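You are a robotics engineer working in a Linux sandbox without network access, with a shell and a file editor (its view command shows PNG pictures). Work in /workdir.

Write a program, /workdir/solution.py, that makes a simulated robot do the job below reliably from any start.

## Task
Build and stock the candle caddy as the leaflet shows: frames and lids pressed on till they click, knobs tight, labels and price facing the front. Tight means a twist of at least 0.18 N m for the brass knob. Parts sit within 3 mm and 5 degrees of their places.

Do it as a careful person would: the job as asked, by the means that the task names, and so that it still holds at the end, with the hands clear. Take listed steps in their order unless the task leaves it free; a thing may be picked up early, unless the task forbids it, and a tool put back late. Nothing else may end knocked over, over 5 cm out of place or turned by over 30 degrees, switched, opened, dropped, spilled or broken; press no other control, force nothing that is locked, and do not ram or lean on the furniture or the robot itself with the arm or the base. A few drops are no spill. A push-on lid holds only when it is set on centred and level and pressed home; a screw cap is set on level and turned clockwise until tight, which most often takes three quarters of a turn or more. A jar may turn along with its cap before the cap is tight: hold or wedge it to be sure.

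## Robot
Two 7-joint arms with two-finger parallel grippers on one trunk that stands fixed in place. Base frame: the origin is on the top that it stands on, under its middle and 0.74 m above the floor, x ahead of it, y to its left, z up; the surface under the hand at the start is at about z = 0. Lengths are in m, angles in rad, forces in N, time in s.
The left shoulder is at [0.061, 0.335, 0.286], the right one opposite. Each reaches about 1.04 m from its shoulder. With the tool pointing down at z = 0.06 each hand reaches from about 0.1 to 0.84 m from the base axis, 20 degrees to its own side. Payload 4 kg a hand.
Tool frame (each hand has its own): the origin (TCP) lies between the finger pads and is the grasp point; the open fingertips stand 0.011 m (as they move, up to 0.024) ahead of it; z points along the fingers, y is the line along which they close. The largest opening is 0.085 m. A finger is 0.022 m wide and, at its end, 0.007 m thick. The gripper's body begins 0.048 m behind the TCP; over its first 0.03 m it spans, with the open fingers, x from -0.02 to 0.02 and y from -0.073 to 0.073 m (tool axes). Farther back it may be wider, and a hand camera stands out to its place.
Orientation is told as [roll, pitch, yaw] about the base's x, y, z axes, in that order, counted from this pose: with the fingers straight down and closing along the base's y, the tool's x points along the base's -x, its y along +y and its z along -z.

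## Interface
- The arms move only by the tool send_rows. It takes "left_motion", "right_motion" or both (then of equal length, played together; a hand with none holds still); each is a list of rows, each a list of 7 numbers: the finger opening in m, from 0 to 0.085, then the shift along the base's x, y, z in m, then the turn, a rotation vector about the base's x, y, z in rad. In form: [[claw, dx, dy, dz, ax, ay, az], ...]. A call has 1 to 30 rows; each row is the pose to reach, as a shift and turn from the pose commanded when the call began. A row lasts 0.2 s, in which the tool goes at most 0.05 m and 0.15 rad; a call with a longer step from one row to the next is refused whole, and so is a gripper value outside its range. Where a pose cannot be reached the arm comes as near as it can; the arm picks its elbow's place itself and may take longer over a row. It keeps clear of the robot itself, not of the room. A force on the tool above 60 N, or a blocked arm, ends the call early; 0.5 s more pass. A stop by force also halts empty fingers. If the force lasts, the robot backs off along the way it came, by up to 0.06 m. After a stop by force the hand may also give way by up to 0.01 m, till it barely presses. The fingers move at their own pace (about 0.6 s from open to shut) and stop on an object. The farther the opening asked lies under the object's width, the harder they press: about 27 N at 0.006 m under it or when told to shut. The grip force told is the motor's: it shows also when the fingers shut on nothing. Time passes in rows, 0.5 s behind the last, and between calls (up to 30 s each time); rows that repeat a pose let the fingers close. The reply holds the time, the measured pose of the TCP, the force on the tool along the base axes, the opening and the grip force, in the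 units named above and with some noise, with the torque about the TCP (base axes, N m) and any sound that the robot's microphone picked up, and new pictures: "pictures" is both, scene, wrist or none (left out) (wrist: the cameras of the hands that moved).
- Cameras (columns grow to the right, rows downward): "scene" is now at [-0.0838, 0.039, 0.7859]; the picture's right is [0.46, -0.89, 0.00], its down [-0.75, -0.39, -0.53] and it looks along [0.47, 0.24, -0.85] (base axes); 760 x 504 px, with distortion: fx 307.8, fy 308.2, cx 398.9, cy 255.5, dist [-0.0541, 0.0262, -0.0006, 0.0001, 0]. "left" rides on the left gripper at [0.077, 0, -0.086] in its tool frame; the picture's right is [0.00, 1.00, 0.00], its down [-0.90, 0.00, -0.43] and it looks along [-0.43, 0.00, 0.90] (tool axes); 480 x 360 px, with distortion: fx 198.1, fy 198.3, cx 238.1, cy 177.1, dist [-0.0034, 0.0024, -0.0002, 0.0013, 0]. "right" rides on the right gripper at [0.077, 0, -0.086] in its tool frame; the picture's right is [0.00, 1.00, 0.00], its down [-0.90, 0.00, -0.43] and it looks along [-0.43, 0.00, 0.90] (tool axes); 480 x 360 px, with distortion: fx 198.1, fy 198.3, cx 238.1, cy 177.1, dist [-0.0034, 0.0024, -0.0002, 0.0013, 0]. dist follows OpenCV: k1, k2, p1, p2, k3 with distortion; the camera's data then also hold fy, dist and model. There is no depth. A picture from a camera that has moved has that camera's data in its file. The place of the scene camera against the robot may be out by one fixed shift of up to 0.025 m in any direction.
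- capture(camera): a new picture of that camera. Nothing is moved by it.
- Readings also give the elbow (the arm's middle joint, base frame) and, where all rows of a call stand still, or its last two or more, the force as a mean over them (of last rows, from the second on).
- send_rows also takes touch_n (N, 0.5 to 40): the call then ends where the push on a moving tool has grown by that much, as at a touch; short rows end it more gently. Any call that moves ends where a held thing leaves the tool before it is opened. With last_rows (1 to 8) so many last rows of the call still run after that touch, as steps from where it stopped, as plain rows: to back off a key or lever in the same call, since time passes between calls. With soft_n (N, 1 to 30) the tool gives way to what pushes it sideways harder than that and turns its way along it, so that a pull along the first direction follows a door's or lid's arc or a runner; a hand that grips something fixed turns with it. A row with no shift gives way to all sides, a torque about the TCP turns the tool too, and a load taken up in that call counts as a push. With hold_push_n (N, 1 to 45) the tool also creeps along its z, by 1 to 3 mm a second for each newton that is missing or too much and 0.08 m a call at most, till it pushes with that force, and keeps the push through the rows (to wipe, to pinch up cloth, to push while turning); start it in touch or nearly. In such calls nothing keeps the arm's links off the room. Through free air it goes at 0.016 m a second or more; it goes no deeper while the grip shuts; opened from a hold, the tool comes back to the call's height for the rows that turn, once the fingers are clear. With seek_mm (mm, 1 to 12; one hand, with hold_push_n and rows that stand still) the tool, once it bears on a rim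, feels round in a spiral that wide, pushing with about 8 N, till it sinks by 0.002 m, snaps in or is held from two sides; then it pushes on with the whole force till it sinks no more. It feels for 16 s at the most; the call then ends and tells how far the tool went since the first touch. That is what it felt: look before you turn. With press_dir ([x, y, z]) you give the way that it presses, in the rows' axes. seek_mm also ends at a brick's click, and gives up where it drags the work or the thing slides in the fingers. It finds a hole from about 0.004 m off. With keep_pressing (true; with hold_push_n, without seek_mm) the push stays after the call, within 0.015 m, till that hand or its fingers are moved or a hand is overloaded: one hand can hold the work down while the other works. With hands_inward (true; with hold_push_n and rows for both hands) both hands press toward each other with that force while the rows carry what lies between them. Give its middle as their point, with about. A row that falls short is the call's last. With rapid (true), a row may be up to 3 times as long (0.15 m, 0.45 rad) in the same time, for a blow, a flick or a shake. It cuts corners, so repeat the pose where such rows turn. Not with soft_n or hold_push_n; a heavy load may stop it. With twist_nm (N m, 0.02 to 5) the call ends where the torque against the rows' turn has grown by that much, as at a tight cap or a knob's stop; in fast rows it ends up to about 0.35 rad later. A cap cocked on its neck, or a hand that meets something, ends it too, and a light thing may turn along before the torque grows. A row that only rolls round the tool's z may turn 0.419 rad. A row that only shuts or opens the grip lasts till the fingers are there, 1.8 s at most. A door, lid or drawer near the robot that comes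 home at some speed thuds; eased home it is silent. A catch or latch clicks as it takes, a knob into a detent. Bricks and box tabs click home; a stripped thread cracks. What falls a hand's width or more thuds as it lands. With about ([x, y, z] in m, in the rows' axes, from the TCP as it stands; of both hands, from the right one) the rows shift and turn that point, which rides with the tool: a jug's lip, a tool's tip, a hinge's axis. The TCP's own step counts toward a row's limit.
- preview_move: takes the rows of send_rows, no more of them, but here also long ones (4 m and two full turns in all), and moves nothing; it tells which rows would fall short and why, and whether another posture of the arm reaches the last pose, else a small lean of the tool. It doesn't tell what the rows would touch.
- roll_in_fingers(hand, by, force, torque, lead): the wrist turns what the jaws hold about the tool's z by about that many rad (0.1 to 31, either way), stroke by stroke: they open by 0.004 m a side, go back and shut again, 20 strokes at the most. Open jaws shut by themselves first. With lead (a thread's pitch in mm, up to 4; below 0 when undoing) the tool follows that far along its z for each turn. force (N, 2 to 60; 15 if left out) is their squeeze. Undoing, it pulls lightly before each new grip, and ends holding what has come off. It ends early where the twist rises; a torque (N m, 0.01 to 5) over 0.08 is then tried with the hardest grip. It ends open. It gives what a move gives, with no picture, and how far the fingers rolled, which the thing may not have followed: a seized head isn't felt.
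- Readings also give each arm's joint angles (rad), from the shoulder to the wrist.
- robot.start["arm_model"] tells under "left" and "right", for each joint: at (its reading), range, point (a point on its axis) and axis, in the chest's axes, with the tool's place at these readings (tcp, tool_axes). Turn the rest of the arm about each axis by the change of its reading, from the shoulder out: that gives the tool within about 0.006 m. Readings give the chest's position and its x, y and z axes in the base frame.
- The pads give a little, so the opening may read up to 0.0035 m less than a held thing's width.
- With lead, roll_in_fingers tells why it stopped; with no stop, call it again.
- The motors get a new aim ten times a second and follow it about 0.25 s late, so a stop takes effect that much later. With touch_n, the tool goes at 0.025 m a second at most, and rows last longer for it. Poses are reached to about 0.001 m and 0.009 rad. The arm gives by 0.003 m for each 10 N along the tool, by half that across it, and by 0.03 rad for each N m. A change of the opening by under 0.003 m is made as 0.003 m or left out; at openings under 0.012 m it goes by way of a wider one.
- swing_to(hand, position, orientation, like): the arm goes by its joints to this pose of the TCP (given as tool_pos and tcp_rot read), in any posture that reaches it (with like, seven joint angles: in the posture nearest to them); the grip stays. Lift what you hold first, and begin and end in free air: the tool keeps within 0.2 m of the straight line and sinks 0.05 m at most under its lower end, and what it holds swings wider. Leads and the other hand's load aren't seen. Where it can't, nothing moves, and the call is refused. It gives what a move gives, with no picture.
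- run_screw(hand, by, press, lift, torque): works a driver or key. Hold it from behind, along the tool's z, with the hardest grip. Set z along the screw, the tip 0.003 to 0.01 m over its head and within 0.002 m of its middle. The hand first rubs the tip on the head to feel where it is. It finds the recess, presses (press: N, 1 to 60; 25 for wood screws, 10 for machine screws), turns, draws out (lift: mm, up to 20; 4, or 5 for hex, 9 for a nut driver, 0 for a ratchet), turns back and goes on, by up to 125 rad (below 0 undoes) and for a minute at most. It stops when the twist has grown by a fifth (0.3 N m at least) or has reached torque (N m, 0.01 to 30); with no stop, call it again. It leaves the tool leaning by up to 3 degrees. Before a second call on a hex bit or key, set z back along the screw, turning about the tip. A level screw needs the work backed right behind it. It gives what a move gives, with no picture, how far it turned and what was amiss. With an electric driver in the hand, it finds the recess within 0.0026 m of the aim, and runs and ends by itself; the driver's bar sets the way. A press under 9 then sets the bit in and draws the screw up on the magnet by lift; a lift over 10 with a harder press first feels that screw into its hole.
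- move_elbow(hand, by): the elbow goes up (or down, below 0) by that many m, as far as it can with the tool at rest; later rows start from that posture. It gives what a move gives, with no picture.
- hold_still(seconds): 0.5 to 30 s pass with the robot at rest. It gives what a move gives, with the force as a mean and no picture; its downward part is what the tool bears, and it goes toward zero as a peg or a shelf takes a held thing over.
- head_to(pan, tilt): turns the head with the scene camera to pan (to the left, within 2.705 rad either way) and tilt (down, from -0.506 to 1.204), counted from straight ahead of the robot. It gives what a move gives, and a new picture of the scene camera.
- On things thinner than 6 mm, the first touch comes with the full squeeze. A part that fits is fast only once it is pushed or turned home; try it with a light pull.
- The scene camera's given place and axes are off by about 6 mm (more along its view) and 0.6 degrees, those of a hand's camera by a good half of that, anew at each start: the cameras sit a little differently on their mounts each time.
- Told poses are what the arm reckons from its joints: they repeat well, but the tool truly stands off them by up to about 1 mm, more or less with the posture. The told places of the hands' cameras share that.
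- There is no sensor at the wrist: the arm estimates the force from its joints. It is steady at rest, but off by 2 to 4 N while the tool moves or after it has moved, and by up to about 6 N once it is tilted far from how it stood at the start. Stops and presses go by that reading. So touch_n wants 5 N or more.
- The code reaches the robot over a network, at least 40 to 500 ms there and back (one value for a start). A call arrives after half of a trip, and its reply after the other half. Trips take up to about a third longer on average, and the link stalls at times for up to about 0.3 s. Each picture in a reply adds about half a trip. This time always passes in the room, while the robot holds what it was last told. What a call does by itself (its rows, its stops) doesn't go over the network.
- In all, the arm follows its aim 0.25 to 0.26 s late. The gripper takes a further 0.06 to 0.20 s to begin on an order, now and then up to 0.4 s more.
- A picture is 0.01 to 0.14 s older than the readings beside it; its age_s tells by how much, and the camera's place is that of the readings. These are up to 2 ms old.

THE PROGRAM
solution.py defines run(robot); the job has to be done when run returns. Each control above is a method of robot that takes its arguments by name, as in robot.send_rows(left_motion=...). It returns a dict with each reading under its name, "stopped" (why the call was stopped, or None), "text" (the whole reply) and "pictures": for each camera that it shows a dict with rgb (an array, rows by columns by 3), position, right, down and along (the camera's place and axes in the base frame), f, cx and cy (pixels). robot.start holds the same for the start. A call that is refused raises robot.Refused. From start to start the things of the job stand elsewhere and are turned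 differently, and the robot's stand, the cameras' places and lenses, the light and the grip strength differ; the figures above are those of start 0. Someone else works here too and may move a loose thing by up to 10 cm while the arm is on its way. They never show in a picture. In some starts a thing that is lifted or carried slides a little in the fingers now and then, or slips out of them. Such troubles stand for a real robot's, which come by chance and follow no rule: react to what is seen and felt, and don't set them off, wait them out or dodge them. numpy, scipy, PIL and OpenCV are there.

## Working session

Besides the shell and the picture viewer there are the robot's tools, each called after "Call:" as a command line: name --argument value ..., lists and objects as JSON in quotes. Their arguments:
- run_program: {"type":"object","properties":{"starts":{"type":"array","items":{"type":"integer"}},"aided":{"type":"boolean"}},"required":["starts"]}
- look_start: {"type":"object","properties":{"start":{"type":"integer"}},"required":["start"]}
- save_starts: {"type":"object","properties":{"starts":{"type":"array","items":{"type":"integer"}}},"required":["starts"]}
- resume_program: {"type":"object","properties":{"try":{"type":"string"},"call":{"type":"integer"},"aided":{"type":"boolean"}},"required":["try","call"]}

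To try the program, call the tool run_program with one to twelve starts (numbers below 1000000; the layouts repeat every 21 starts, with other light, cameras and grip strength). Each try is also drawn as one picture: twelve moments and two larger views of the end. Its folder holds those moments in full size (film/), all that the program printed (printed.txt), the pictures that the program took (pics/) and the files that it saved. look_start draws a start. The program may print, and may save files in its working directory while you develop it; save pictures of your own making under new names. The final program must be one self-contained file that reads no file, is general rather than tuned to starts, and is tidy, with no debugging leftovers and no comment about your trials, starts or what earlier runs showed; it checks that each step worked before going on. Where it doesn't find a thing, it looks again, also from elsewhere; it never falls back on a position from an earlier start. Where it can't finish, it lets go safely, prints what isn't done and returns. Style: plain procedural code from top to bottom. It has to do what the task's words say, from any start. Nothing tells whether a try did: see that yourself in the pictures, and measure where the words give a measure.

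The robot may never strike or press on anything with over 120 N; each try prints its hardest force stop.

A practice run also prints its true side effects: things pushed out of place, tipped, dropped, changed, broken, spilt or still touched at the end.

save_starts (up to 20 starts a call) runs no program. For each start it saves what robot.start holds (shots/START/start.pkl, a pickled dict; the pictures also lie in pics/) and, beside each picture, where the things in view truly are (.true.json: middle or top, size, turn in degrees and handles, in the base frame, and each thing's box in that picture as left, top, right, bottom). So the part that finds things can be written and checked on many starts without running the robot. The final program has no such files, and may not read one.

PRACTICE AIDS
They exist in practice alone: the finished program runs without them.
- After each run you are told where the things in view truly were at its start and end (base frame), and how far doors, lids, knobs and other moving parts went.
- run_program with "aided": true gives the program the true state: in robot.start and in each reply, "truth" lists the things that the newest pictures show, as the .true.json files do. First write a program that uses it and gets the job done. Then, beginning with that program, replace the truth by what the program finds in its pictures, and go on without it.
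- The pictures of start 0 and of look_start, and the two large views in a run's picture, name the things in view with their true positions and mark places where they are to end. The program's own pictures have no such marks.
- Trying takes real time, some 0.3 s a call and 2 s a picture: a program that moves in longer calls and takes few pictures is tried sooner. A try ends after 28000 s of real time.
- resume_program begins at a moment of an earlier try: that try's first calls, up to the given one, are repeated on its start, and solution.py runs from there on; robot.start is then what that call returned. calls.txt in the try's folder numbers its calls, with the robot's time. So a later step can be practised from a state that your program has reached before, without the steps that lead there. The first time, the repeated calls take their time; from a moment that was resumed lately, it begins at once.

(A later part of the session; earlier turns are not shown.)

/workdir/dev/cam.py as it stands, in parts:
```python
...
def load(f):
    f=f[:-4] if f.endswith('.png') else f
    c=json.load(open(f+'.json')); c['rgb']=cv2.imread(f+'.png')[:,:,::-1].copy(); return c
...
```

```bash
cd /workdir; cat dev/eng.py; cat dev/xp.py; cat tmp/f.py; cat dev/ex6.py dev/ex7.py dev/ex5.py; ls runs; ls runs/018_start0 runs/018_start0/pics
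```

```text
from scipy.optimize import least_squares
import glob,json,pickle,os
_root='/workdir/src/'
for _f in sorted(glob.glob(_root+'*.py')):
    exec(compile(open(_f).read(),_f,'exec'),globals())
np.set_printoptions(precision=4,suppress=True,linewidth=170)
CAM_IN_TOOL=frame((0.077,0,-0.086),np.array([[0,1,0],[-0.9029,0,-0.4298],[-0.4298,0,0.9029]]).T)
def loadview(f,mount=None,gap=0.085):
    f=f[:-4] if f.endswith('.png') else f
    c=json.load(open(f+'.json')); rgb=cv2.imread(f+'.png')[:,:,::-1].astype(np.float32)
    A=np.array([c['right'],c['down'],c['along']]).T;U,_,Vt=np.linalg.svd(A)
    told=frame(c['position'],U@Vt)
    g=rgb.sum(2); white=np.median(rgb[g>np.percentile(g,70)],0)
    v=dict(rgb=rgb/white,raw=rgb,told=told,camera=told,lens=np.array([[c['f'],0,c['cx']],[0,c['fy'],c['cy']],[0,0,1]]),dist=np.array(c['dist'],float),gap=gap,name=f)
    v['tool']=told@inverse(CAM_IN_TOOL)
    if mount is not None: v['camera']=told@frame(mount[:3],turn(*mount[3:]))
    return v
def overlay(view,edges_list,sc=3,gamma=0.7):
    im=(255*np.clip(view['rgb']*0.9,0,1)**gamma).astype(np.uint8)[:,:,::-1]
    im=cv2.resize(im,None,fx=sc,fy=sc,interpolation=cv2.INTER_CUBIC)
    for e in edges_list:
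        if e is None: continue
        for i,p in enumerate(e['pixels']):
            q=tuple(int(round(x)) for x in (p+0.5)*sc-0.5)
            ok='found' in e and e['found'][i]
            cv2.circle(im,q,1,((0,255,0) if np.linalg.norm(e['target'][i]-p)<0.6 else (0,200,255)) if ok else (0,0,255),-1)
    return im
def wireframe(view,scene,sc=3,gamma=0.6):
    H,W=view['rgb'].shape[:2]
    im=(255*np.clip(view['rgb']*0.9,0,1)**gamma).astype(np.uint8)[:,:,::-1]
    im=cv2.resize(im,None,fx=sc,fy=sc,interpolation=cv2.INTER_CUBIC)
    for solids,pose in scene:
        for s in solids:
            sh,d,w=edges_of(s,apply(inverse(pose@s['pose']),view['camera'][:3,3]),view['lens'][0,0]*1.5)
            P=apply(pose@s['pose'],sh*s['half']);px=project(view,P)
            ok=in_picture(view,px,0)
            if not ok.any(): continue
            P,px,w=P[ok],px[ok],w[ok]
            vis=cast(view,scene,px)[1]>np.linalg.norm(P-view['camera'][:3,3],axis=1)-0.0005-4*w
            for p in px[vis]:
                q=np.round((p+0.5)*sc-0.5).astype(int); im[q[1],q[0]]=(0,0,255)
    return im
def ortho(view,pose,nx,ny,res):
    u,v=np.meshgrid((np.arange(nx)-(nx-1)/2)*res,-(np.arange(ny)-(ny-1)/2)*res)
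    im=sample(view['rgb'],project(view,apply(pose,np.stack([u,v,0*u],-1))))
    return (255*np.clip(im*0.9,0,1)**0.6).astype(np.uint8)[:,:,::-1].copy()
def ruler(im,res,step=0.01):
    H,W=im.shape[:2]
    for t in np.arange(-0.3,0.3,step):
        x=int(round(t/res+(W-1)/2));y=int(round(t/res+(H-1)/2));big=abs(round(t/step))%5==0
        cv2.line(im,(x,0),(x,14 if big else 6),(0,0,255));cv2.line(im,(0,y),(14 if big else 6,y),(0,0,255))
    return im
def finger_tip(gap): return 0.011+0.013*(1-(gap/0.085)**2.3)
def grip0(gap):
    tip=finger_tip(gap);g=gap/2
    s=[block((-0.04,0.04),(-0.045,0.045),(-0.09,-0.066),'unknown'),block((-0.021,0.021),(-0.075,0.075),(-0.09,-0.046),'unknown')]
    for k in(-1,1):
        s+=[block((-0.013,0.013),(k*(g-0.001),k*(g+0.017)),(tip-0.04,tip+0.002),'unknown'),block((-0.022,0.022),(k*(g-0.012),k*(g+0.04)),(-0.05,tip-0.034),'unknown')]
    return s
def geofit(views,make,par,poses,free,mount,fitmount=False,reaches=(6,3,2,2),others=lambda v:[],full=False,which=None):
    """par: dict of geometry; poses: list of [x,y,yaw,(z)] ; which: pose index per view"""
    which=which or [0]*len(views)
    x=np.r_[mount,-0.1,np.ravel(poses),[par[k] for k in free]]; L=len(poses[0]); n=len(poses)*L
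    def unpack(x):
        p=dict(par);p.update(zip(free,x[7+n:]))
        Ps=[frame((a[0],a[1],a[3] if L>3 else 0),(turn(a[4],a[5],0) if L>4 else np.eye(3))@turn(z=a[2])) for a in x[7:7+n].reshape(-1,L)]
        return frame(x[:3],turn(*x[3:6])),x[6],Ps,make(p),p
    x0=x.copy()
    for reach in reaches:
        M,sw,Ps,S,p=unpack(x);E=[]
        for v,w in zip(views,which):
            v['camera']=v['told']@M
            e=expected_edges(v,S,Ps[w],[(hand_solids(v['gap']),v['tool'])]+others(v)); E.append(e and find_edges(v,e,reach))
        def res(x):
            M,sw,Ps,S,p=unpack(x);out=[]
            PO=np.array([s['pose'] for s in S]);HA=np.array([s['half'] for s in S])
            for v,e,w in zip(views,E,which):
                if e is None: continue
                o=e['owner'];loc=e['shares']*HA[o];BO=np.array([s['bore'] for s in S])[o];rad=np.hypot(*e['shares'][:,:2].T);inn=(BO>0)&(rad<0.999)
                loc[inn,:2]=e['shares'][inn,:2]/rad[inn,None]*BO[inn,None];pts=np.einsum('nij,nj->ni',PO[o,:3,:3],loc)+PO[o,:3,3]
                out.append(misses(v,dict(e,points=pts),Ps[w],sw,v['told']@M)[e['found']])
            out.append((x[:6]-x0[:6])*(10 if fitmount else 1e6)); out.append((x[7+n:]-x0[7+n:])*100); out.append([(x[6]+0.1)*1e4]); out.append(x[7:7+n]-x0[7:7+n])
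            return np.concatenate(out)
        r=least_squares(res,x,loss='soft_l1',f_scale=reach/8,x_scale=1e-3,max_nfev=25);x=r.x
    M,sw,Ps,S,p=unpack(x)
    print('mount',x[:6],'swell',round(x[6],3),'poses',x[7:7+n],'mad',np.median(np.abs(r.fun)),len(r.fun))
    print({k:round(float(p[k])*1000,2) for k in free})
    for v in views: v['camera']=v['told']@M
    return x[:6],Ps,S,p,E

def crop(v,scene,P,w=480,h=480,sc=6,gamma=1.0):
    x,y=(project(v,np.array(P,float))*sc).astype(int); im=cv2.copyMakeBorder(wireframe(v,scene,sc,gamma),h,h,w,w,0); return im[y+h//2:y+h//2+h,x+w//2:x+w//2+w]

NAMES={'caddy base':'base','upper tier':'tier','wooden handle bar':'bar','small brown candle':'brown candle','small green candle':'green candle','chalk price sign':'sign','end frame':'frame','brass knob':'knob','small candle lid':'lid'}
def truth_things(s):
    T=[]
    seen=set()
    for f in sorted(glob.glob(f'/workdir/shots/{s%21}/pics/*.true.json')):
        for t in json.load(open(f))['things']:
            if t['name'] not in NAMES: continue
            key=(t['name'],tuple(t['centre']))
            if key in seen: continue
            seen.add(key)
            k=NAMES[t['name']]; P=upright(*t['centre'][:2],t['foot_top_z'][0],np.radians(t['yaw']))
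            if k=='base': P=P@frame((0,0.007,0))
            T.append(dict(kind=k,pose=P))
            if k=='sign': T.append(dict(kind='stand',pose=P@frame((0,0,-0.006))))
    F=[t['pose'] for t in T if t['kind']=='frame']
    if len(F)==2: T.append(dict(kind='rack',pose=upright(*(F[0][:2,3]+F[1][:2,3])/2,0,yaw_of(F[0]))))
    return T
def survey_views(s,run='018'):
    return [loadview(f) for f in sorted(glob.glob(f'/workdir/runs/{run}_start{s}/pics/*left.png'))[1:6]]

# ---- experiment helpers
import pickle, time
np.set_printoptions(precision=4,suppress=True,linewidth=170)
M0=np.array([0.88,-3.47,0.28,4.78,-1.94,-4.53])/1000
TABLE=(0.01,0.01,1e-5,1e-5,1e-5,0.1)
HELD=(0.003,0.001,0.003,0.01,0.05,0.01)
KNOWN=set()
def xinit(robot):
    s=robot.start; KNOWN.update(s); KNOWN.add('taken')
    state.update(robot=robot,readings=dict(s),shoulder={'left':np.array([0.06,0.33,0.286]),'right':np.array([0.06,-0.33,0.286])},
      gap={h:min(0.085,s[h+'_finger_gap']) for h in('left','right')},mount={'left':nudge(M0),'right':np.eye(4)})
    state['aim']={h:tool(h) for h in('left','right')}
    state['columns']=np.vstack([surface_points([disc(0.06,y,(0,0.4),0.05,'unknown')],0.015) for y in(0.33,-0.33)])
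    T=[]
    def add(k,x,y,z,a): T.append(dict(kind=k,pose=upright(x,y,z,a))); return T[-1]
    r=np.radians
    X=dict(base=add('base',0.3665,0.2261,0,1.4985),tier=add('tier',0.5129,0.2587,0,1.5938),bar=add('bar',0.178,0.2217,0,1.495),rack=add('rack',0.2838,-0.0961,0,1.438),
      f1=add('frame',0.2893,-0.0531,0.006,1.44),f2=add('frame',0.278,-0.141,0.006,1.44),stand=add('stand',0.5519,0.6859,0,1.9466),sign=add('sign',0.5519,0.6859,0.006,1.9466),
      b1=add('brown candle',0.438,0.478,0,r(98)),b2=add('brown candle',0.344,0.687,0,r(103)),b3=add('brown candle',0.243,0.618,0,r(174)),
      g1=add('green candle',0.421,0.565,0,r(43)),g2=add('green candle',0.281,0.519,0,r(104)),k1=add('knob',0.571,0.471,0,0),k2=add('knob',0.544,0.552,0,0))
    for i,(x,y) in enumerate([(0.403,-0.022),(0.439,-0.112),(0.564,0.027),(0.528,-0.05),(0.563,-0.187)]): X[f'l{i+1}']=add('lid',x,y,0,0)
    state['things']=T
    return X
def show(tag,h='left',text=False):
    s=state['readings']; T=tool(h); A=state['aim'][h]
    print(f"{tag}: t {s['t']} p {T[:3,3]} off {1000*(T[:3,3]-A[:3,3]).round(4)} {1000*turn_between(A,T).round(3)} F {s[h+'_wrist_force']} M {s[h+'_moment']} gap {s[h+'_finger_gap']} {s[h+'_grip_force']} q3 {s[h+'_joint angles'][2]} stop {s['stopped'] and s['stopped'][:90]}")
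    if text: print('   TEXT',[l for l in s['text'].split('\n') if l.split(':')[0] not in KNOWN and 'joints allow' not in l and 'stopped in' not in l and 'mean force' not in l])
def trav(h,goal,load=None,gap=None):
    if gap is not None: state['gap'][h]=gap
    if abs(reading(h,'joint angles')[2])>0.4: call('move_elbow',hand=h,by=0.2); show('elbow',h,True)
    t=time.time(); r=route(h,state['aim'][h],goal,load); t=time.time()-t
    if r is None: raise Exception('no route')
    follow(h,r); show(f'trav {len(r)} rows {t:.2f}s zmax {max(p[2,3] for p in r):.2f}',h)
def pp(P): return f"{P[:3,3]} rpy {np.degrees(Rotation.from_matrix(P[:3,:3]).as_euler('xyz')).round(2)}"
def see(h,th,spread=TABLE,pivot=None,view=None,**k):
    if view is None: call('hold_still',seconds=0.5)
    v=view or take_view(h); P,q,n=fit(v,th,spread,pivot=pivot,**k)
    print('  fit',th['kind'],pp(P),'moved',1000*(P[:3,3]-th['pose'][:3,3]).round(4),(1000*turn_between(th['pose'],P)).round(1),'q',round(q,2),n); th['pose']=P
    return v
def dump(name):
    pickle.dump([(t['kind'],t['pose']) for t in state['things']],open(name+'.pkl','wb'))
def up(P,z): return shifted(P,(0,0,z))

def like(h,pose):
    w=pose[:3,3]-WRIST_TO_TOOL*pose[:3,2]-state['shoulder'][h]; r=np.linalg.norm(w); s=1 if h=='left' else -1
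    el=np.arccos((r*r-0.42**2-0.314**2)/(2*0.42*0.314)); sl=np.arccos(w[2]/r)+np.arccos((r*r+0.314**2-0.42**2)/(2*r*0.314)); az=np.arctan2(w[1],w[0])
    a,b,c=Rotation.from_matrix((turn(z=az)@turn(y=sl)).T@pose[:3,:3]@turn(z=PI)).as_euler('ZYZ')
    return [float(v) for v in(-s*az,sl-el,0,el,s*a,b,s*c)]
def swing(h,P):
    call('swing_to',hand=h,position=[float(v) for v in P[:3,3]],orientation=[float(v) for v in Rotation.from_matrix(P[:3,:3]@DOWN).as_euler('xyz')],like=like(h,P)); state['aim'][h]=P
    show('swing',h,True); print(np.round(like(h,P),3),state['readings'][h+'_joint angles'])

def snap(h): call('hold_still',seconds=0.5); return take_view(h)

def pick(h,th,grip,openg,shut,hover=0.06,lift=0.04,spread=HELD):
    """grip: tool pose in the thing's frame"""
    trav(h,up(th['pose']@grip,hover),gap=openg); see(h,th)
    G=th['pose']@grip; glide(h,G,0.02); set_gap(h,shut); show('shut',h,True)
    held=inverse(tool(h))@th['pose']
    glide(h,up(G,lift),0.015); show('lifted',h,True); th['pose']=tool(h)@held; see(h,th,spread,tool(h)); held=inverse(tool(h))@th['pose']; print('held',pp(held))
    return held
exec(open('dev/eng.py').read())
import time
CNT={'base':1,'tier':1,'bar':1,'rack':1,'lid':5,'stand':1,'knob':2,'green candle':2,'brown candle':3}
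for s in range(10):
    T=truth_things(s); V=[whiten(dict(v,rgb=v['raw'])) for v in survey_views(s)]; t=time.time(); out=[]; known=[]
    for k in CNT:
        F=spot(V,k,known); o=[]
        for P in F:
            d,x=min([(apart(P,x['pose']),x) for x in T if x['kind']==k],key=lambda a:a[0]) 
            o.append(f"{1000*d:.0f}"+(f"/{np.degrees(wrap(yaw_of(P)-yaw_of(x['pose']))):.0f}" if k in('base','tier','bar','rack','stand') else ''))
            if 'candle' in k: o[-1]+=':%.2f,%.2f'%tuple(mean_share(V, (tint,), P, (-0.018, 0.018), (-0.018, 0.018), (0.005, 0.05)) for tint in ("green", "brown"))
        known+=[dict(kind=k,pose=P) for P in F[:CNT[k]]]
        out.append(k[:5]+' '+' '.join(o)+('' if len(F)==CNT[k] else ' ***'))
    print(s,f'{time.time()-t:.1f}s',' | '.join(out))
def run(robot):
    X=xinit(robot); h='left'
    base=X['base']; base['pose']=B=upright(0.3665,0.2263,0,1.4980); front=yaw_of(B)-PI/2
    X['f1']['pose']=B@frame((0.145,0,0.012)); X['f2']['pose']=B@frame((-0.145,0,0.012))
    X['tier']['pose']=B@frame((0,0,0.1277)); X['bar']['pose']=B@frame((0,0,0.2345)); X['k1']['pose']=B@frame((0.145,0,0.2505))
    glide(h,up(state['aim'][h],0.05),gap=0.085)
    st=X['stand']; s=X['sign']
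    grip=pointing((0,0,0.027),0)
    trav(h,up(st['pose']@grip,0.06),gap=0.07); see(h,st); G=st['pose']@grip; glide(h,G,0.02); set_gap(h,0.03); show('shut')
    glide(h,up(G,0.02),touch_n=10); show('lift',text=True); snap(h)
    glide(h,up(G,-0.003),touch_n=6); show('down',text=True); set_gap(h,0.07); glide(h,up(G,0.06)); see(h,st); s['pose']=st['pose']@frame((0,0,0.006))
    grip=pointing((0,-0.008,0.033),-PI/2,0.3)
    held=pick(h,s,grip,0.08,0.05,0.05,0.04,spread=(0.002,0.001,0.002,0.01,0.05,0.01))
    tgt=B@frame((0,-0.0576,0.004)); P=tgt@inverse(held)
    trav(h,up(P,0.04),(s,held)); s['pose']=tool(h)@held; v=see(h,s,HELD,tool(h)); see(h,base,view=v); held=inverse(tool(h))@s['pose']; print('held',pp(held))
    tgt=base['pose']@frame((0,-0.0576,0.004)); P=tgt@inverse(held)
    glide(h,up(P,0.018)); show('above'); snap(h)
    glide(h,up(P,-0.003),touch_n=6); show('touch',text=True); print('expected z',P[2,3]); snap(h)
    set_gap(h,0.08); glide(h,shifted(P,-0.06*P[:3,2])); s['pose']=tgt; see(h,s,(0.002,0.002,0.003,0.02,0.02,0.02))
def run(robot):
    X=xinit(robot); state['things']=[]; state['mount']['left']=np.eye(4)
    h='right'
    glide(h,up(state['aim'][h],0.42-state['aim'][h][2,3]))
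    swing(h,pointing((0.42,-0.33,0.66),0,-0.6))
    h='left'
    for b in(1.1,0.5,-0.1,-0.7,-1.25):
        P=pointing((0.06+0.42*np.cos(b),0.33+0.42*np.sin(b),0.40),b,-0.12)
        if b==1.1:
            glide(h,up(state['aim'][h],0.40-state['aim'][h][2,3])); swing(h,P)
        else: trav(h,P)
        snap(h)
    # the leaflet
    swing(h,pointing((0.40,0.55,0.40),0,0.0))
    trav(h,pointing((0.30,0.6,0.27),0.0,0.55)); snap(h)
def run(robot):
    X=xinit(robot); h='left'
    base=X['base']; base['pose']=B=upright(0.3665,0.2263,0,1.4980); front=yaw_of(B)-PI/2
    X['f1']['pose']=B@frame((0.145,0,0.012)); X['f2']['pose']=B@frame((-0.145,0,0.012))
    X['tier']['pose']=B@frame((0,0,0.1277)); X['bar']['pose']=B@frame((0,0,0.2345))
    k=X['k1']
    glide(h,up(state['aim'][h],0.03))
    held=pick(h,k,pointing((0,0,0.028),0),0.05,0.01,0.05,0.04,spread=(0.003,0.001,1e-5,1e-5,1e-5,1e-5))
    tgt=frame((0.3772,0.3705,0.2505))
    P=frame(tgt[:3,3],k['pose'][:3,:3])@inverse(held)
    trav(h,up(P,0.04),(k,held)); k['pose']=tool(h)@held; v=see(h,k,(0.0001,0.001,0.003,1e-5,1e-5,1e-5),tool(h)); held=inverse(tool(h))@k['pose']; print('held',pp(held))
    glide(h,up(P,0.016)); show('above'); snap(h)
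    glide(h,up(P,-0.003),touch_n=6); show('touch',text=True); print('expected z',P[2,3]); snap(h)
    for i in range(3):
        r=call('roll_in_fingers',hand=h,by=6.3,force=20,torque=0.25,lead=1.0); state['aim'][h]=tool(h); state['gap'][h]=float(reading(h,'finger_gap')); show('roll',text=True); print(r['stopped']); snap(h)
    glide(h,up(state['aim'][h],0.05)); snap(h)
002_start1
003_start0
004_start0
005_start0
006_start0
007_start0
008_start0
009_start0
010_start0
011_start0
012_start0
013_start0
014_start0
015_start0
016_start0
017_start0
018_start0
018_start1
018_start2
018_start3
018_start4
018_start5
018_start6
018_start7
018_start8
018_start9
runs/018_start0:
calls.txt
film
film.png
pics
printed.txt
solution.py

runs/018_start0/pics:
000_left.json
000_left.png
000_right.json
000_right.png
000_scene.json
000_scene.png
008_left.json
008_left.png
011_left.json
011_left.png
015_left.json
015_left.png
020_left.json
020_left.png
024_left.json
024_left.png
```

View /workdir/start0/pics/000_scene.png

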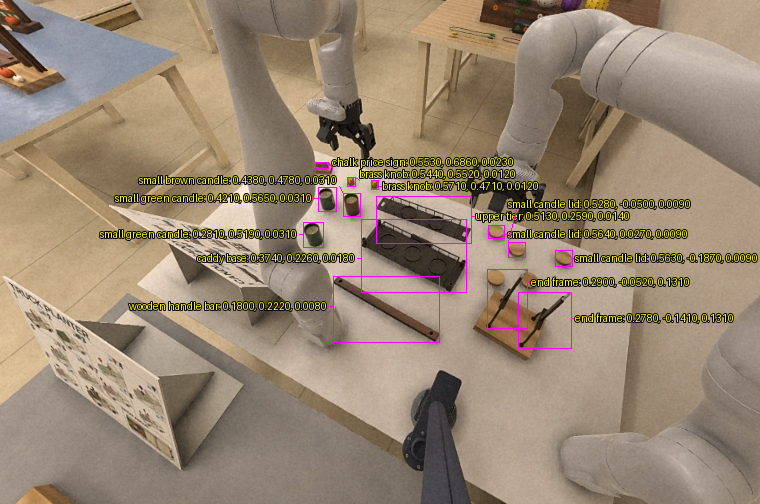

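```bash
cd /workdir; ls runs/018_start3/pics; cat runs/018_start3/printed.txt | tail -20 | cut -c1-250; python3 - <<'E'
import cv2,glob,numpy as np
ims=[]
for s in range(10):
    f=sorted(glob.glob(f'runs/018_start{s}/pics/000_scene.png'))[0]
    im=cv2.imread(f); ims.append(cv2.resize(im[170:350,60:330],None,fx=1.2,fy=1.2,interpolation=cv2.INTER_CUBIC))
cv2.imwrite('tmp/a.png',np.vstack([np.hstack(ims[:5]),np.hstack(ims[5:])]))
E
ls runs/002_start1/pics | head -30; ls runs/003_start0/pics | head -40
```

```text
000_left.json
000_left.png
000_right.json
000_right.png
000_scene.json
000_scene.png
008_left.json
008_left.png
012_left.json
012_left.png
015_left.json
015_left.png
020_left.json
020_left.png
025_left.json
025_left.png
   TEXT ['left hand out of reach, approached as far as the arm can: row 1']
trav 7 rows 0.01s zmax 0.40: t 33.0 p [0.3806 0.059  0.4002] off [-0.6 -0.4  0.2] [ 6. -4. -1.] F [0.5, 0.4, -0.8] M [-0.2, 0.14, 0.17] gap 0.0852 0.1 q3 -0.733 stop None
elbow: t 36.3 p [0.3809 0.0595 0.4003] off [-0.3  0.1  0.3] [ 2. -3.  1.] F [0.8, 0.5, -0.7] M [-0.2, 0.18, 0.18] gap 0.0852 0.2 q3 -0.733 stop None
   TEXT ['left hand out of reach, approached as far as the arm can: row 1']
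trav 6 rows 0.00s zmax 0.40: t 38.5 p [ 0.1918 -0.0681  0.4001] off [-0.6  0.5  0.1] [ 0. -7.  1.] F [-0.4, 0.5, -0.9] M [-0.39, 0.1, 0.26] gap 0.0852 0.0 q3 -0.956 stop None
swing: t 44.5 p [0.3992 0.5506 0.3998] off [-0.8  0.6 -0.2] [ 3. -2.  0.] F [0.7, 0.4, -0.7] M [-0.34, 0.27, 0.16] gap 0.0852 0.1 q3 -0.016 stop None
   TEXT []
[-0.574  0.219  0.     1.307  0.     1.616  0.574] [-0.59, 0.215, -0.016, 1.316, 0.005, 1.607, 0.574]
Traceback (most recent call last):
  File "solution.py", line 641, in run
    trav(h,pointing((0.30,0.6,0.27),0.0,0.55)); snap(h)
    ~~~~^^^^^^^^^^^^^^^^^^^^^^^^^^^^^^^^^^^^^^
  File "solution.py", line 597, in trav
    if r is None: raise Exception('no route')
                  ^^^^^^^^^^^^^^^^^^^^^^^^^^^
Exception: no route
000_left.json
000_left.png
000_right.json
000_right.png
000_scene.json
000_scene.png
000_left.json
000_left.png
000_right.json
000_right.png
000_scene.json
000_scene.png
004_left.json
004_left.png
005_left.json
005_left.png
007_left.json
007_left.png
009_left.json
009_left.png
012_left.json
012_left.png
014_left.json
014_left.png
016_left.json
016_left.png
019_left.json
019_left.png
```

View /workdir/tmp/a.png

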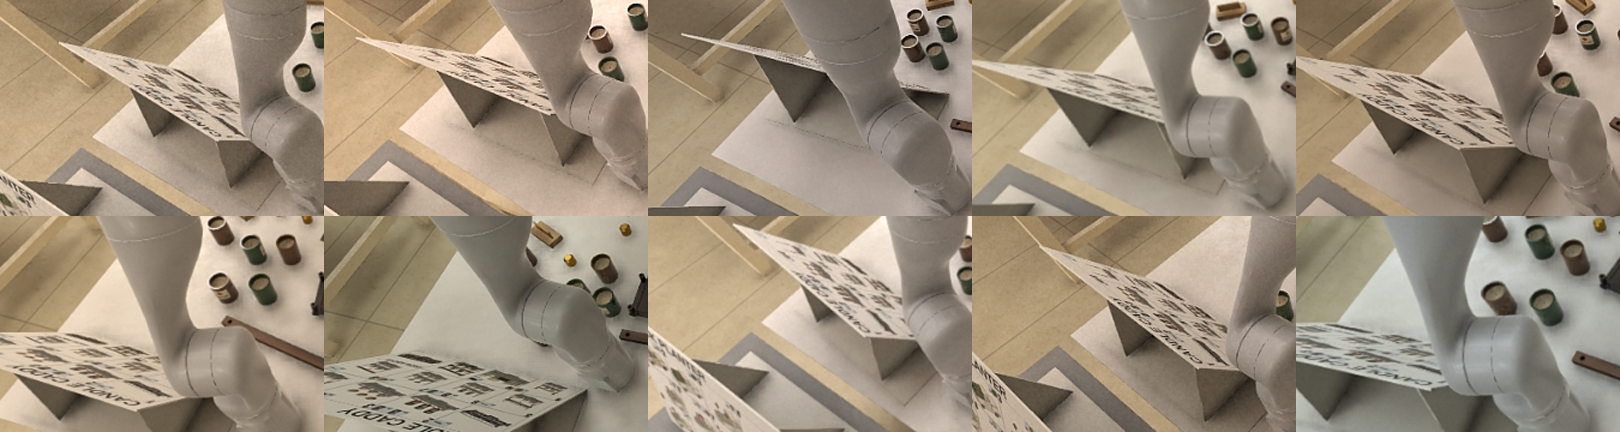

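```bash
cd /workdir; cat dev/ex1.py; cat runs/003_start0/calls.txt | cut -c1-200 | head -30; for f in runs/003_start0/pics/*left.json; do echo $f; python3 -c "
import json,sys
c=json.load(open('$f'));print(c['position'],c['along'],c['down'])"; done; ls runs/004_start0/pics; cat shots/0/pics/000_scene.true.json | head -60
```

```text
def run(robot):
    init(robot)
    h='left'
    goe('right',(0.45,-0.4,0.36),(0,0,-1))
    B=np.array([0.374,0.226,0.0])
    goe(h,B+[0,0,0.2],(0,0,-0.6))
    for yaw in (-0.6,-1.57,-2.4,-3.14,-3.9,-4.71,-5.7):
        goe(h,B+[0,0,0.13],(0,0,yaw)); show(h); snap(h)
    p=B+[0,0,0.13]
    for i in range(6):
        goe(h,p,(0,0,-5.7)); print(pose(h)[0]-p,G['s'][h+'_tcp_rot'])
    for i in range(8):
        upd(robot.send_rows(left_motion=[[0.085,0.0005,0,0,0,0,0]])); print(pose(h)[0]-p,G['s'][h+'_tcp_rot'])
    for i in range(8):
        upd(robot.send_rows(left_motion=[[0.085,-0.0005,0,0,0,0,0]])); print(pose(h)[0]-p,G['s'][h+'_tcp_rot'])
    for i in range(8):
        upd(robot.send_rows(left_motion=[[0.085,0,0,-0.002,0,0,0]])); print(pose(h)[0]-p,G['s'][h+'_tcp_rot'])
    for i in range(8):
        upd(robot.send_rows(left_motion=[[0.085,0,0,0,0.003,0,0]])); print(pose(h)[0]-p,G['s'][h+'_tcp_rot'])
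    goe(h,B+[0,0,0.13],(0,0,-3.2))
    u=np.array([np.cos(1.5),np.sin(1.5),0])
    for s in (-0.147,0,0.147):
        for yaw in (-3.2,):
            goe(h,B+u*s+[0,0,0.06],(0,0,yaw)); snap(h)
    goe(h,B+u*0.147+[0,0,0.13],(0,0,-3.2))
    goe(h,B+[0,0,0.13],(0,0,-3.2))
    viewe(h,B+[0.055,0,0.02],0.15,-3.2,0.0)
    viewe(h,B-u*0.147+[0,0,0.03],0.15,-3.2,0.0)
    goe(h,B+[0,0,0.13],(0,0,-3.2))
    T=np.array([0.513,0.259,0])
    for s in (0.147,0,-0.147):
        goe(h,T+[0,s,0.06],(0,0,-3.14)); snap(h)
    viewe(h,T+[0,-0.147,0.0],0.16,-3.14,0.0)
    goe(h,(0.3,0.1,0.2),(0,0,-4.8))
    F=np.array([0.29,-0.052,0])
    for z,t in ((0.05,-0.8),(0.13,-1.2),(0.23,-1.3)):
        viewe(h,F+[0,0,z],0.17,1.43,t)
    viewe(h,F+[0,0,0.13],0.25,1.43,-1.2)
    viewe(h,F+[0,0,0.13],0.25,2.0,-1.2)
    viewe(h,F+[0,0,0.23],0.17,2.0,-1.3)
    viewe(h,F+[0,0,0.10],0.19,2.0,-1.0)
    goe(h,(0.35,0.1,0.2),(0,0.6,2.0))
    viewe(h,(0.564,0.027,0.01),0.16,2.4,-0.7)
    goe(h,(0.4,0.2,0.3),(0,0,2.4))
1 2.1 s send_rows
2 5.2 s send_rows
3 5.3 s capture
4 5.4 s capture
5 7.0 s send_rows
6 7.0 s capture
7 8.2 s send_rows
8 8.2 s capture
9 10.4 s send_rows
10 10.4 s capture
11 12.4 s send_rows
12 12.4 s capture
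13 14.6 s send_rows
14 14.6 s capture
15 16.5 s send_rows
16 16.6 s capture
17 19.7 s send_rows
runs/003_start0/pics/000_left.json
[0.3573, 0.4516, 0.3446] [0.4288, -0.0006, -0.9034] [0.9034, 0.0032, 0.4288]
runs/003_start0/pics/004_left.json
[0.3212, 0.6208, 0.3677] [-0.6113, -0.0015, -0.7915] [0.7915, -0.001, -0.6112]
runs/003_start0/pics/005_left.json
[0.3213, 0.6208, 0.3677] [-0.6112, -0.0015, -0.7915] [0.7915, -0.001, -0.6111]
runs/003_start0/pics/007_left.json
[0.1817, 0.519, 0.3668] [-0.6105, 0.0004, -0.7919] [0.7919, -0.0017, -0.6105]
runs/003_start0/pics/009_left.json
[0.2115, 0.5214, 0.278] [-0.6075, -0.0093, -0.7942] [0.7942, 0.0039, -0.6076]
runs/003_start0/pics/012_left.json
[0.1815, 0.6187, 0.3682] [-0.6042, 0.0024, -0.7968] [0.7969, 0.0005, -0.6042]
runs/003_start0/pics/014_left.json
[0.2109, 0.6203, 0.2783] [-0.608, -0.001, -0.794] [0.794, -0.001, -0.608]
runs/003_start0/pics/016_left.json
[0.1824, 0.7194, 0.3666] [-0.6085, -0.0011, -0.7936] [0.7936, -0.0016, -0.6085]
runs/003_start0/pics/019_left.json
[0.2113, 0.7198, 0.2781] [-0.6085, -0.007, -0.7936] [0.7936, 0.006, -0.6085]
000_left.json
000_left.png
000_right.json
000_right.png
000_scene.json
000_scene.png
005_left.json
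005_left.png
007_left.json
007_left.png
009_left.json
009_left.png
012_left.json
012_left.png
014_left.json
014_left.png
016_left.json
016_left.png
019_left.json
019_left.png
021_left.json
021_left.png
023_left.json
023_left.png
025_left.json
025_left.png
028_left.json
028_left.png
030_left.json
030_left.png
{"time_s": 0.0, "things": [{"name": "caddy base", "centre": [0.374, 0.226, 0.018], "size": [0.304, 0.114, 0.036], "yaw": 86.0, "tilt": 0, "foot_top_z": [0.0, 0.036], "box": [361, 219, 466, 292]}, {"name": "upper tier", "centre": [0.513, 0.259, 0.014], "size": [0.316, 0.06, 0.027], "yaw": 91.0, "tilt": 0, "foot_top_z": [0.0, 0.027], "box": [376, 196, 471, 243]}, {"name": "wooden handle bar", "centre": [0.18, 0.222, 0.008], "size": [0.326, 0.022, 0.016], "yaw": -94.0, "tilt": 0, "foot_top_z": [0.0, 0.016], "box": [333, 276, 439, 342]}, {"name": "small brown candle", "centre": [0.438, 0.478, 0.031], "size": [0.047, 0.047, 0.062], "yaw": 98.0, "tilt": 0, "foot_top_z": [0.0, 0.062], "box": [343, 193, 360, 216]}, {"name": "small green candle", "centre": [0.421, 0.565, 0.031], "size": [0.047, 0.047, 0.062], "yaw": 43.0, "tilt": 0, "foot_top_z": [0.0, 0.062], "box": [318, 187, 336, 211]}, {"name": "small brown candle", "centre": [0.344, 0.687, 0.031], "size": [0.047, 0.047, 0.062], "yaw": 103.0, "tilt": 0, "foot_top_z": [0.0, 0.062]}, {"name": "small green candle", "centre": [0.281, 0.519, 0.031], "size": [0.047, 0.047, 0.062], "yaw": 104.0, "tilt": 0, "foot_top_z": [0.0, 0.062], "box": [303, 222, 323, 247]}, {"name": "small brown candle", "centre": [0.243, 0.618, 0.031], "size": [0.047, 0.047, 0.062], "yaw": 174.0, "tilt": 0, "foot_top_z": [0.0, 0.062]}, {"name": "chalk price sign", "centre": [0.553, 0.686, 0.023], "size": [0.06, 0.004, 0.034], "yaw": 111.0, "tilt": 0, "foot_top_z":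 [0.006, 0.04], "box": [315, 162, 328, 168]}, {"name": "end frame", "centre": [0.278, -0.141, 0.131], "size": [0.012, 0.096, 0.25], "yaw": 82.0, "tilt": 0, "foot_top_z": [0.006, 0.256], "box": [518, 292, 571, 348]}, {"name": "brass knob", "centre": [0.571, 0.471, 0.012], "size": [0.026, 0.026, 0.024], "yaw": 115.0, "tilt": 0, "foot_top_z": [0.0, 0.024], "box": [371, 180, 378, 189]}, {"name": "end frame", "centre": [0.29, -0.052, 0.131], "size": [0.012, 0.096, 0.25], "yaw": 82.0, "tilt": 0, "foot_top_z": [0.006, 0.256], "box": [487, 269, 527, 328]}, {"name": "brass knob", "centre": [0.544, 0.552, 0.012], "size": [0.026, 0.026, 0.024], "yaw": 101.0, "tilt": 0, "foot_top_z": [0.0, 0.024], "box": [347, 177, 355, 186]}, {"name": "small candle lid", "centre": [0.564, 0.027, 0.009], "size": [0.049, 0.049, 0.017], "yaw": 107.0, "tilt": 0, "foot_top_z": [0.0, 0.017], "box": [488, 225, 504, 238]}, {"name": "small candle lid", "centre": [0.528, -0.05, 0.009], "size": [0.049, 0.049, 0.017], "yaw": 111.0, "tilt": 0, "foot_top_z": [0.0, 0.017], "box": [508, 242, 525, 257]}, {"name": "small candle lid", "centre": [0.563, -0.187, 0.009], "size": [0.049, 0.049, 0.017], "yaw": 86.0, "tilt": 0, "foot_top_z": [0.0, 0.017], "box": [555, 250, 572, 266]}]}
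```

```bash
cd /workdir; cat dev/ex4.py dev/ex3.py; for r in 008 009 010 011 012 013 014; do echo "== $r"; ls runs/${r}_start0/pics | grep png | tr '\n' ' '; done; grep -h "fit\|held" runs/01[0-3]_start0/printed.txt | cut -c1-200 | head -40
```

```text
def run(robot):
    X=xinit(robot); h='left'
    base=X['base']; B=base['pose']; front=yaw_of(B)-PI/2
    X['f1']['pose']=B@frame((0.145,0,0.012))
    f=X['f2']
    held=pick(h,f,pointing((0,0,0.21),0),0.05,0.005,0.07,0.06)
    tgt=B@frame((-0.145,0,0.012))
    trav(h,up(tgt@inverse(held),0.04),(f,held)); f['pose']=tool(h)@held; v=see(h,f,HELD,tool(h)); see(h,base,view=v); held=inverse(tool(h))@f['pose']; print('held',pp(held))
    tgt=base['pose']@frame((-0.145,0,0.012))
    P=tgt@inverse(held)
    glide(h,up(P,0.028)); show('above')
    glide(h,up(P,-0.005),touch_n=6); show('touch',text=True); print('expected z',P[2,3])
    r=follow(h,[state['aim'][h]]*8,hold_push_n=19); show(f'push',text=True)
    set_gap(h,0.05); glide(h,up(P,0.07)); f['pose']=tgt.copy(); see(h,f,(0.002,0.002,0.003,0.02,0.02,0.02))
    # tier
    t=X['tier']
    held=pick(h,t,pointing((0,0,0.028),0),0.085,0.045,0.1,0.04)
    tgt=B@frame((0,0,0.1277))
    P=tgt@inverse(held)
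    trav(h,up(P,0.15),(t,held)); t['pose']=tool(h)@held; v=see(h,t,HELD,tool(h)); held=inverse(tool(h))@t['pose']; print('held',pp(held))
    P=tgt@inverse(held)
    glide(h,up(P,0.137)); show('above'); snap(h)
    glide(h,up(P,-0.005),touch_n=6); show('touch',text=True); print('expected z',P[2,3]); snap(h)
    set_gap(h,0.08); glide(h,up(P,0.13)); t['pose']=tgt.copy(); see(h,t,(0.002,0.002,0.003,0.02,0.02,0.02))
    # bar
    b=X['bar']
    held=pick(h,b,pointing((-0.05,0,0.026),PI,0.4),0.05,0.01,0.08,0.04)
    tgt=B@frame((0,0,0.2345))
    P=tgt@inverse(held)
    trav(h,up(P,0.045),(b,held)); b['pose']=tool(h)@held; v=see(h,b,HELD,tool(h)); held=inverse(tool(h))@b['pose']; print('held',pp(held))
    P=tgt@inverse(held)
    glide(h,up(P,0.031)); show('above'); snap(h)
    glide(h,up(P,-0.005),touch_n=6); show('touch',text=True); print('expected z',P[2,3]); snap(h)
    set_gap(h,0.05); glide(h,up(P,0.08)); b['pose']=tgt.copy(); see(h,b,(0.002,0.002,0.003,0.02,0.02,0.02))
    dump('things')
def run(robot):
    X=xinit(robot); h='left'
    swing('right',pointing((0.40,-0.26,0.42),0.2))
    base=X['base']; front=yaw_of(base['pose'])-PI/2; B=base['pose']
    for a,z,lean,x in [(-2.2,0.13,0,0),(-1.5,0.25,0,0),(-1.5,0.07,0,-0.06),(-0.8,0.16,-0.3,0),(0,0.07,0,0),(0,0.13,0,0),(0,0.28,0,0),(0,0.1,0.5,0),(0.8,0.13,0,0),(1.5,0.07,0,0.06),(1.5,0.16,-0.35,0),(1.5,0.25,0,0),(1.5,0.1,0.45,0.1),(2.4,0.13,0,0)]:
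        trav(h,pointing(apply(B,(x,0,z)),front+a,lean)); snap(h)
    # frame
    f=X['f1']
    G=pointing(f['pose'][:3,3]+(0,0,0.21),yaw_of(f['pose']))
    trav(h,up(G,0.07),gap=0.05); v=see(h,f,(0.01,0.01,1e-5,0.01,0.01,0.1))
    G=pointing(apply(f['pose'],(0,0,0.21)),yaw_of(f['pose']))
    glide(h,G); show('at grasp'); see(h,f,(0.002,0.002,1e-5,0.01,0.01,0.1))
    set_gap(h,0.005); show('shut',text=True)
    held=inverse(tool(h))@f['pose']; print('held',pp(held))
    glide(h,up(G,0.03),0.01); show('lifted',text=True)
    glide(h,up(G,0.09)); f['pose']=tool(h)@held; see(h,f,HELD,tool(h)); held=inverse(tool(h))@f['pose']; print('held',pp(held))
    tgt=B@frame((0.145,0,0.014),turn(z=PI))
    P=pointing(apply(tgt,(0,0,0.21)),yaw_of(tgt))
    trav(h,up(P,0.04),(f,held)); f['pose']=tool(h)@held; v=see(h,f,HELD,tool(h)); see(h,base,view=v); held=inverse(tool(h))@f['pose']; print('held',pp(held))
    tgt=base['pose']@frame((0.145,0,0.014),turn(z=PI))
    P=tgt@inverse(held); print('P',pp(P))
    glide(h,up(P,0.026)); show('above'); f['pose']=tool(h)@held; v=see(h,f,HELD,tool(h)); see(h,base,view=v); print('target',pp(tgt))
    glide(h,up(P,-0.005),touch_n=6); show('touch',text=True); print('expected z',P[2,3]); snap(h)
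    for F in (8,12,16,20,25):
        r=follow(h,[state['aim'][h]]*8,hold_push_n=F); show(f'push {F}',text=True)
        if r.get('heard'): break
    snap(h)
    set_gap(h,0.05); show('open',text=True)
    glide(h,up(P,0.07)); f['pose']=tgt.copy(); see(h,f,(0.002,0.002,0.003,0.02,0.02,0.02))
    dump('things')
== 008
000_left.png 000_right.png 000_scene.png 006_left.png 008_left.png 010_left.png 013_left.png 016_left.png 018_left.png 024_left.png 026_left.png 028_left.png 031_left.png 034_left.png 038_left.png 041_left.png 049_left.png 053_left.png == 009
000_left.png 000_right.png 000_scene.png 008_left.png 012_left.png 015_left.png 019_left.png 022_left.png 026_left.png 029_left.png 033_left.png 036_left.png 040_left.png 043_left.png 047_left.png 050_left.png 054_left.png 058_left.png 061_left.png 067_left.png 072_left.png 075_left.png 079_left.png 085_left.png 090_left.png == 010
096_left.png 102_left.png 107_left.png 115_left.png 120_left.png 125_left.png 130_left.png 133_left.png 137_left.png 141_left.png 146_left.png 151_left.png 155_left.png 158_left.png 162_left.png 166_left.png == 011
173_left.png 178_left.png 182_left.png 185_left.png 188_left.png 192_left.png 195_left.png 198_left.png 201_left.png 205_left.png == 012
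172_left.png 176_left.png 180_left.png 183_left.png 187_left.png 191_left.png 194_left.png 199_left.png 202_left.png 205_left.png 208_left.png 212_left.png 215_left.png 219_left.png 224_left.png 228_left.png 231_left.png == 013
173_left.png 179_left.png 182_left.png 185_left.png 189_left.png 193_left.png 197_left.png 201_left.png 204_left.png == 014
205_left.png 209_left.png 223_left.png   fit frame [ 0.2776 -0.1411  0.006 ] rpy [ 0.   -0.   82.43] moved [-0.4 -0.1 -0. ] [ 0.   0.  -1.3] q 0.99 196
  fit frame [ 0.2773 -0.1412  0.0624] rpy [-0.05 -0.53 82.4 ] moved [-0.6  0.1 -4.1] [ 9.1 -2.1 -0.6] q 0.99 198
held [-0.0009 -0.0008  0.2136] rpy [-179.93    0.3     0.09]
  fit frame [0.3566 0.0834 0.0451] rpy [-0.21 -0.58 85.9 ] moved [ 0.4  1.5 -7.2] [ 5.7 -2.2  0.1] q 0.97 209
  fit base [ 0.3662  0.2271 -0.    ] rpy [ 0.   -0.   85.79] moved [-0.3  1.  -0. ] [ 0.   0.  -1.2] q 1.0 119
held [ 0.0006 -0.0005  0.2203] rpy [179.96   0.64   0.08]
  fit frame [0.3556 0.0815 0.009 ] rpy [ 0.1  -0.43 85.95] moved [ 0.1 -1.1 -3. ] [7.7 1.1 2.9] q 1.0 196
  fit tier [ 0.5124  0.2586 -0.    ] rpy [ 0.   -0.   91.35] moved [-0.5 -0.1 -0. ] [0.  0.  0.6] q 1.0 206
  fit tier [0.5126 0.2587 0.0403] rpy [ 0.19  0.03 91.3 ] moved [-0.6  0.4  0.5] [-0.6  2.3  0. ] q 0.98 544
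held [ 0.0001 -0.0005  0.0269] rpy [-179.98   -0.32   -0.1 ]
  fit tier [0.3669 0.226  0.2731] rpy [ 0.13 -0.09 85.59] moved [ 0.3 -0.2 -4.2] [-3.1 -0.8 -0.6] q 0.98 553
held [ 0.0001 -0.0005  0.0309] rpy [179.95  -0.43  -0.01]
  fit tier [0.3668 0.2256 0.1269] rpy [ 0.22  0.26 85.54] moved [ 0.3 -0.5 -0.8] [-4.2  4.3 -5.5] q 1.0 42
  fit bar [0.1786 0.2214 0.    ] rpy [-0.   -0.   85.75] moved [ 0.6 -0.3  0. ] [ 0.  -0.   1.7] q 0.66 154
  fit bar [0.1774 0.2212 0.0408] rpy [ 0.05  0.51 85.57] moved [-0.6 -0.   1.4] [-4.7  2.1 -5.8] q 0.82 172
held [-0.036   0.0004  0.0423] rpy [-179.89  -23.2  -179.73]
  fit bar [0.3665 0.2272 0.2794] rpy [-0.09 -0.1  85.82] moved [-0.2  0.6  0.1] [ 3.6  0.9 -1.1] q 0.73 164
held [-0.0367  0.0004  0.0426] rpy [-179.83  -23.   -179.72]
  fit bar [0.3661 0.2232 0.2378] rpy [-0.07  0.7  85.92] moved [-0.4 -2.9  3.3] [-12.3  -0.3   1.1] q 1.0 84
  fit knob [ 0.5698  0.4707 -0.    ] rpy [-0.    0.   -1.89] moved [-1.2 -0.3 -0. ] [ -0.    0.  -32.9] q 0.96 53
  fit knob [0.567  0.4705 0.0372] rpy [ 0.03 -0.97 -1.88] moved [-2.6 -0.  -3.6] [  0. -17.   0.] q 0.91 32
held [-0.0031  0.0004  0.032 ] rpy [179.98   0.97   0.3 ]
  fit knob [0.3773 0.3714 0.2891] rpy [ 0.05 -3.85 -1.9 ] moved [ 0.3  0.4 -1.1] [ -1.5 -50.1  -0.3] q 0.92 23
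held [-0.0033  0.0001  0.0331] rpy [179.99   3.85   0.37]
  fit frame [0.3781 0.3707 0.012 ] rpy [ 0.    0.   88.22] moved [ 1.  -0.2 -0. ] [-0.   0.  41.8] q 1.0 12
  fit bar [0.3661 0.2272 0.2345] rpy [ 0.   0.  86.1] moved [-0.4  0.9 -0. ] [-0.   0.   4.7] q 0.99 132
  fit knob [ 0.5694  0.4707 -0.    ] rpy [-0.    0.   -1.97] moved [-1.6 -0.3 -0. ] [ -0.    0.  -34.3] q 0.9 47
  fit knob [0.5695 0.47   0.0394] rpy [-0.   -0.   -1.85] moved [ 0.4 -0.3 -0. ] [-0. -0.  0.] q 0.94 32
held [-0.0001  0.0004  0.0285] rpy [180.     0.11  -0.24]
  fit knob [0.3774 0.3707 0.2903] rpy [ 0.11 -0.23 -1.74] moved [ 0.   0.2 -0.6] [ 0. -0.  0.] q 0.96 23
held [-0.0002  0.0006  0.0286] rpy [180.     0.23  -0.19]
```

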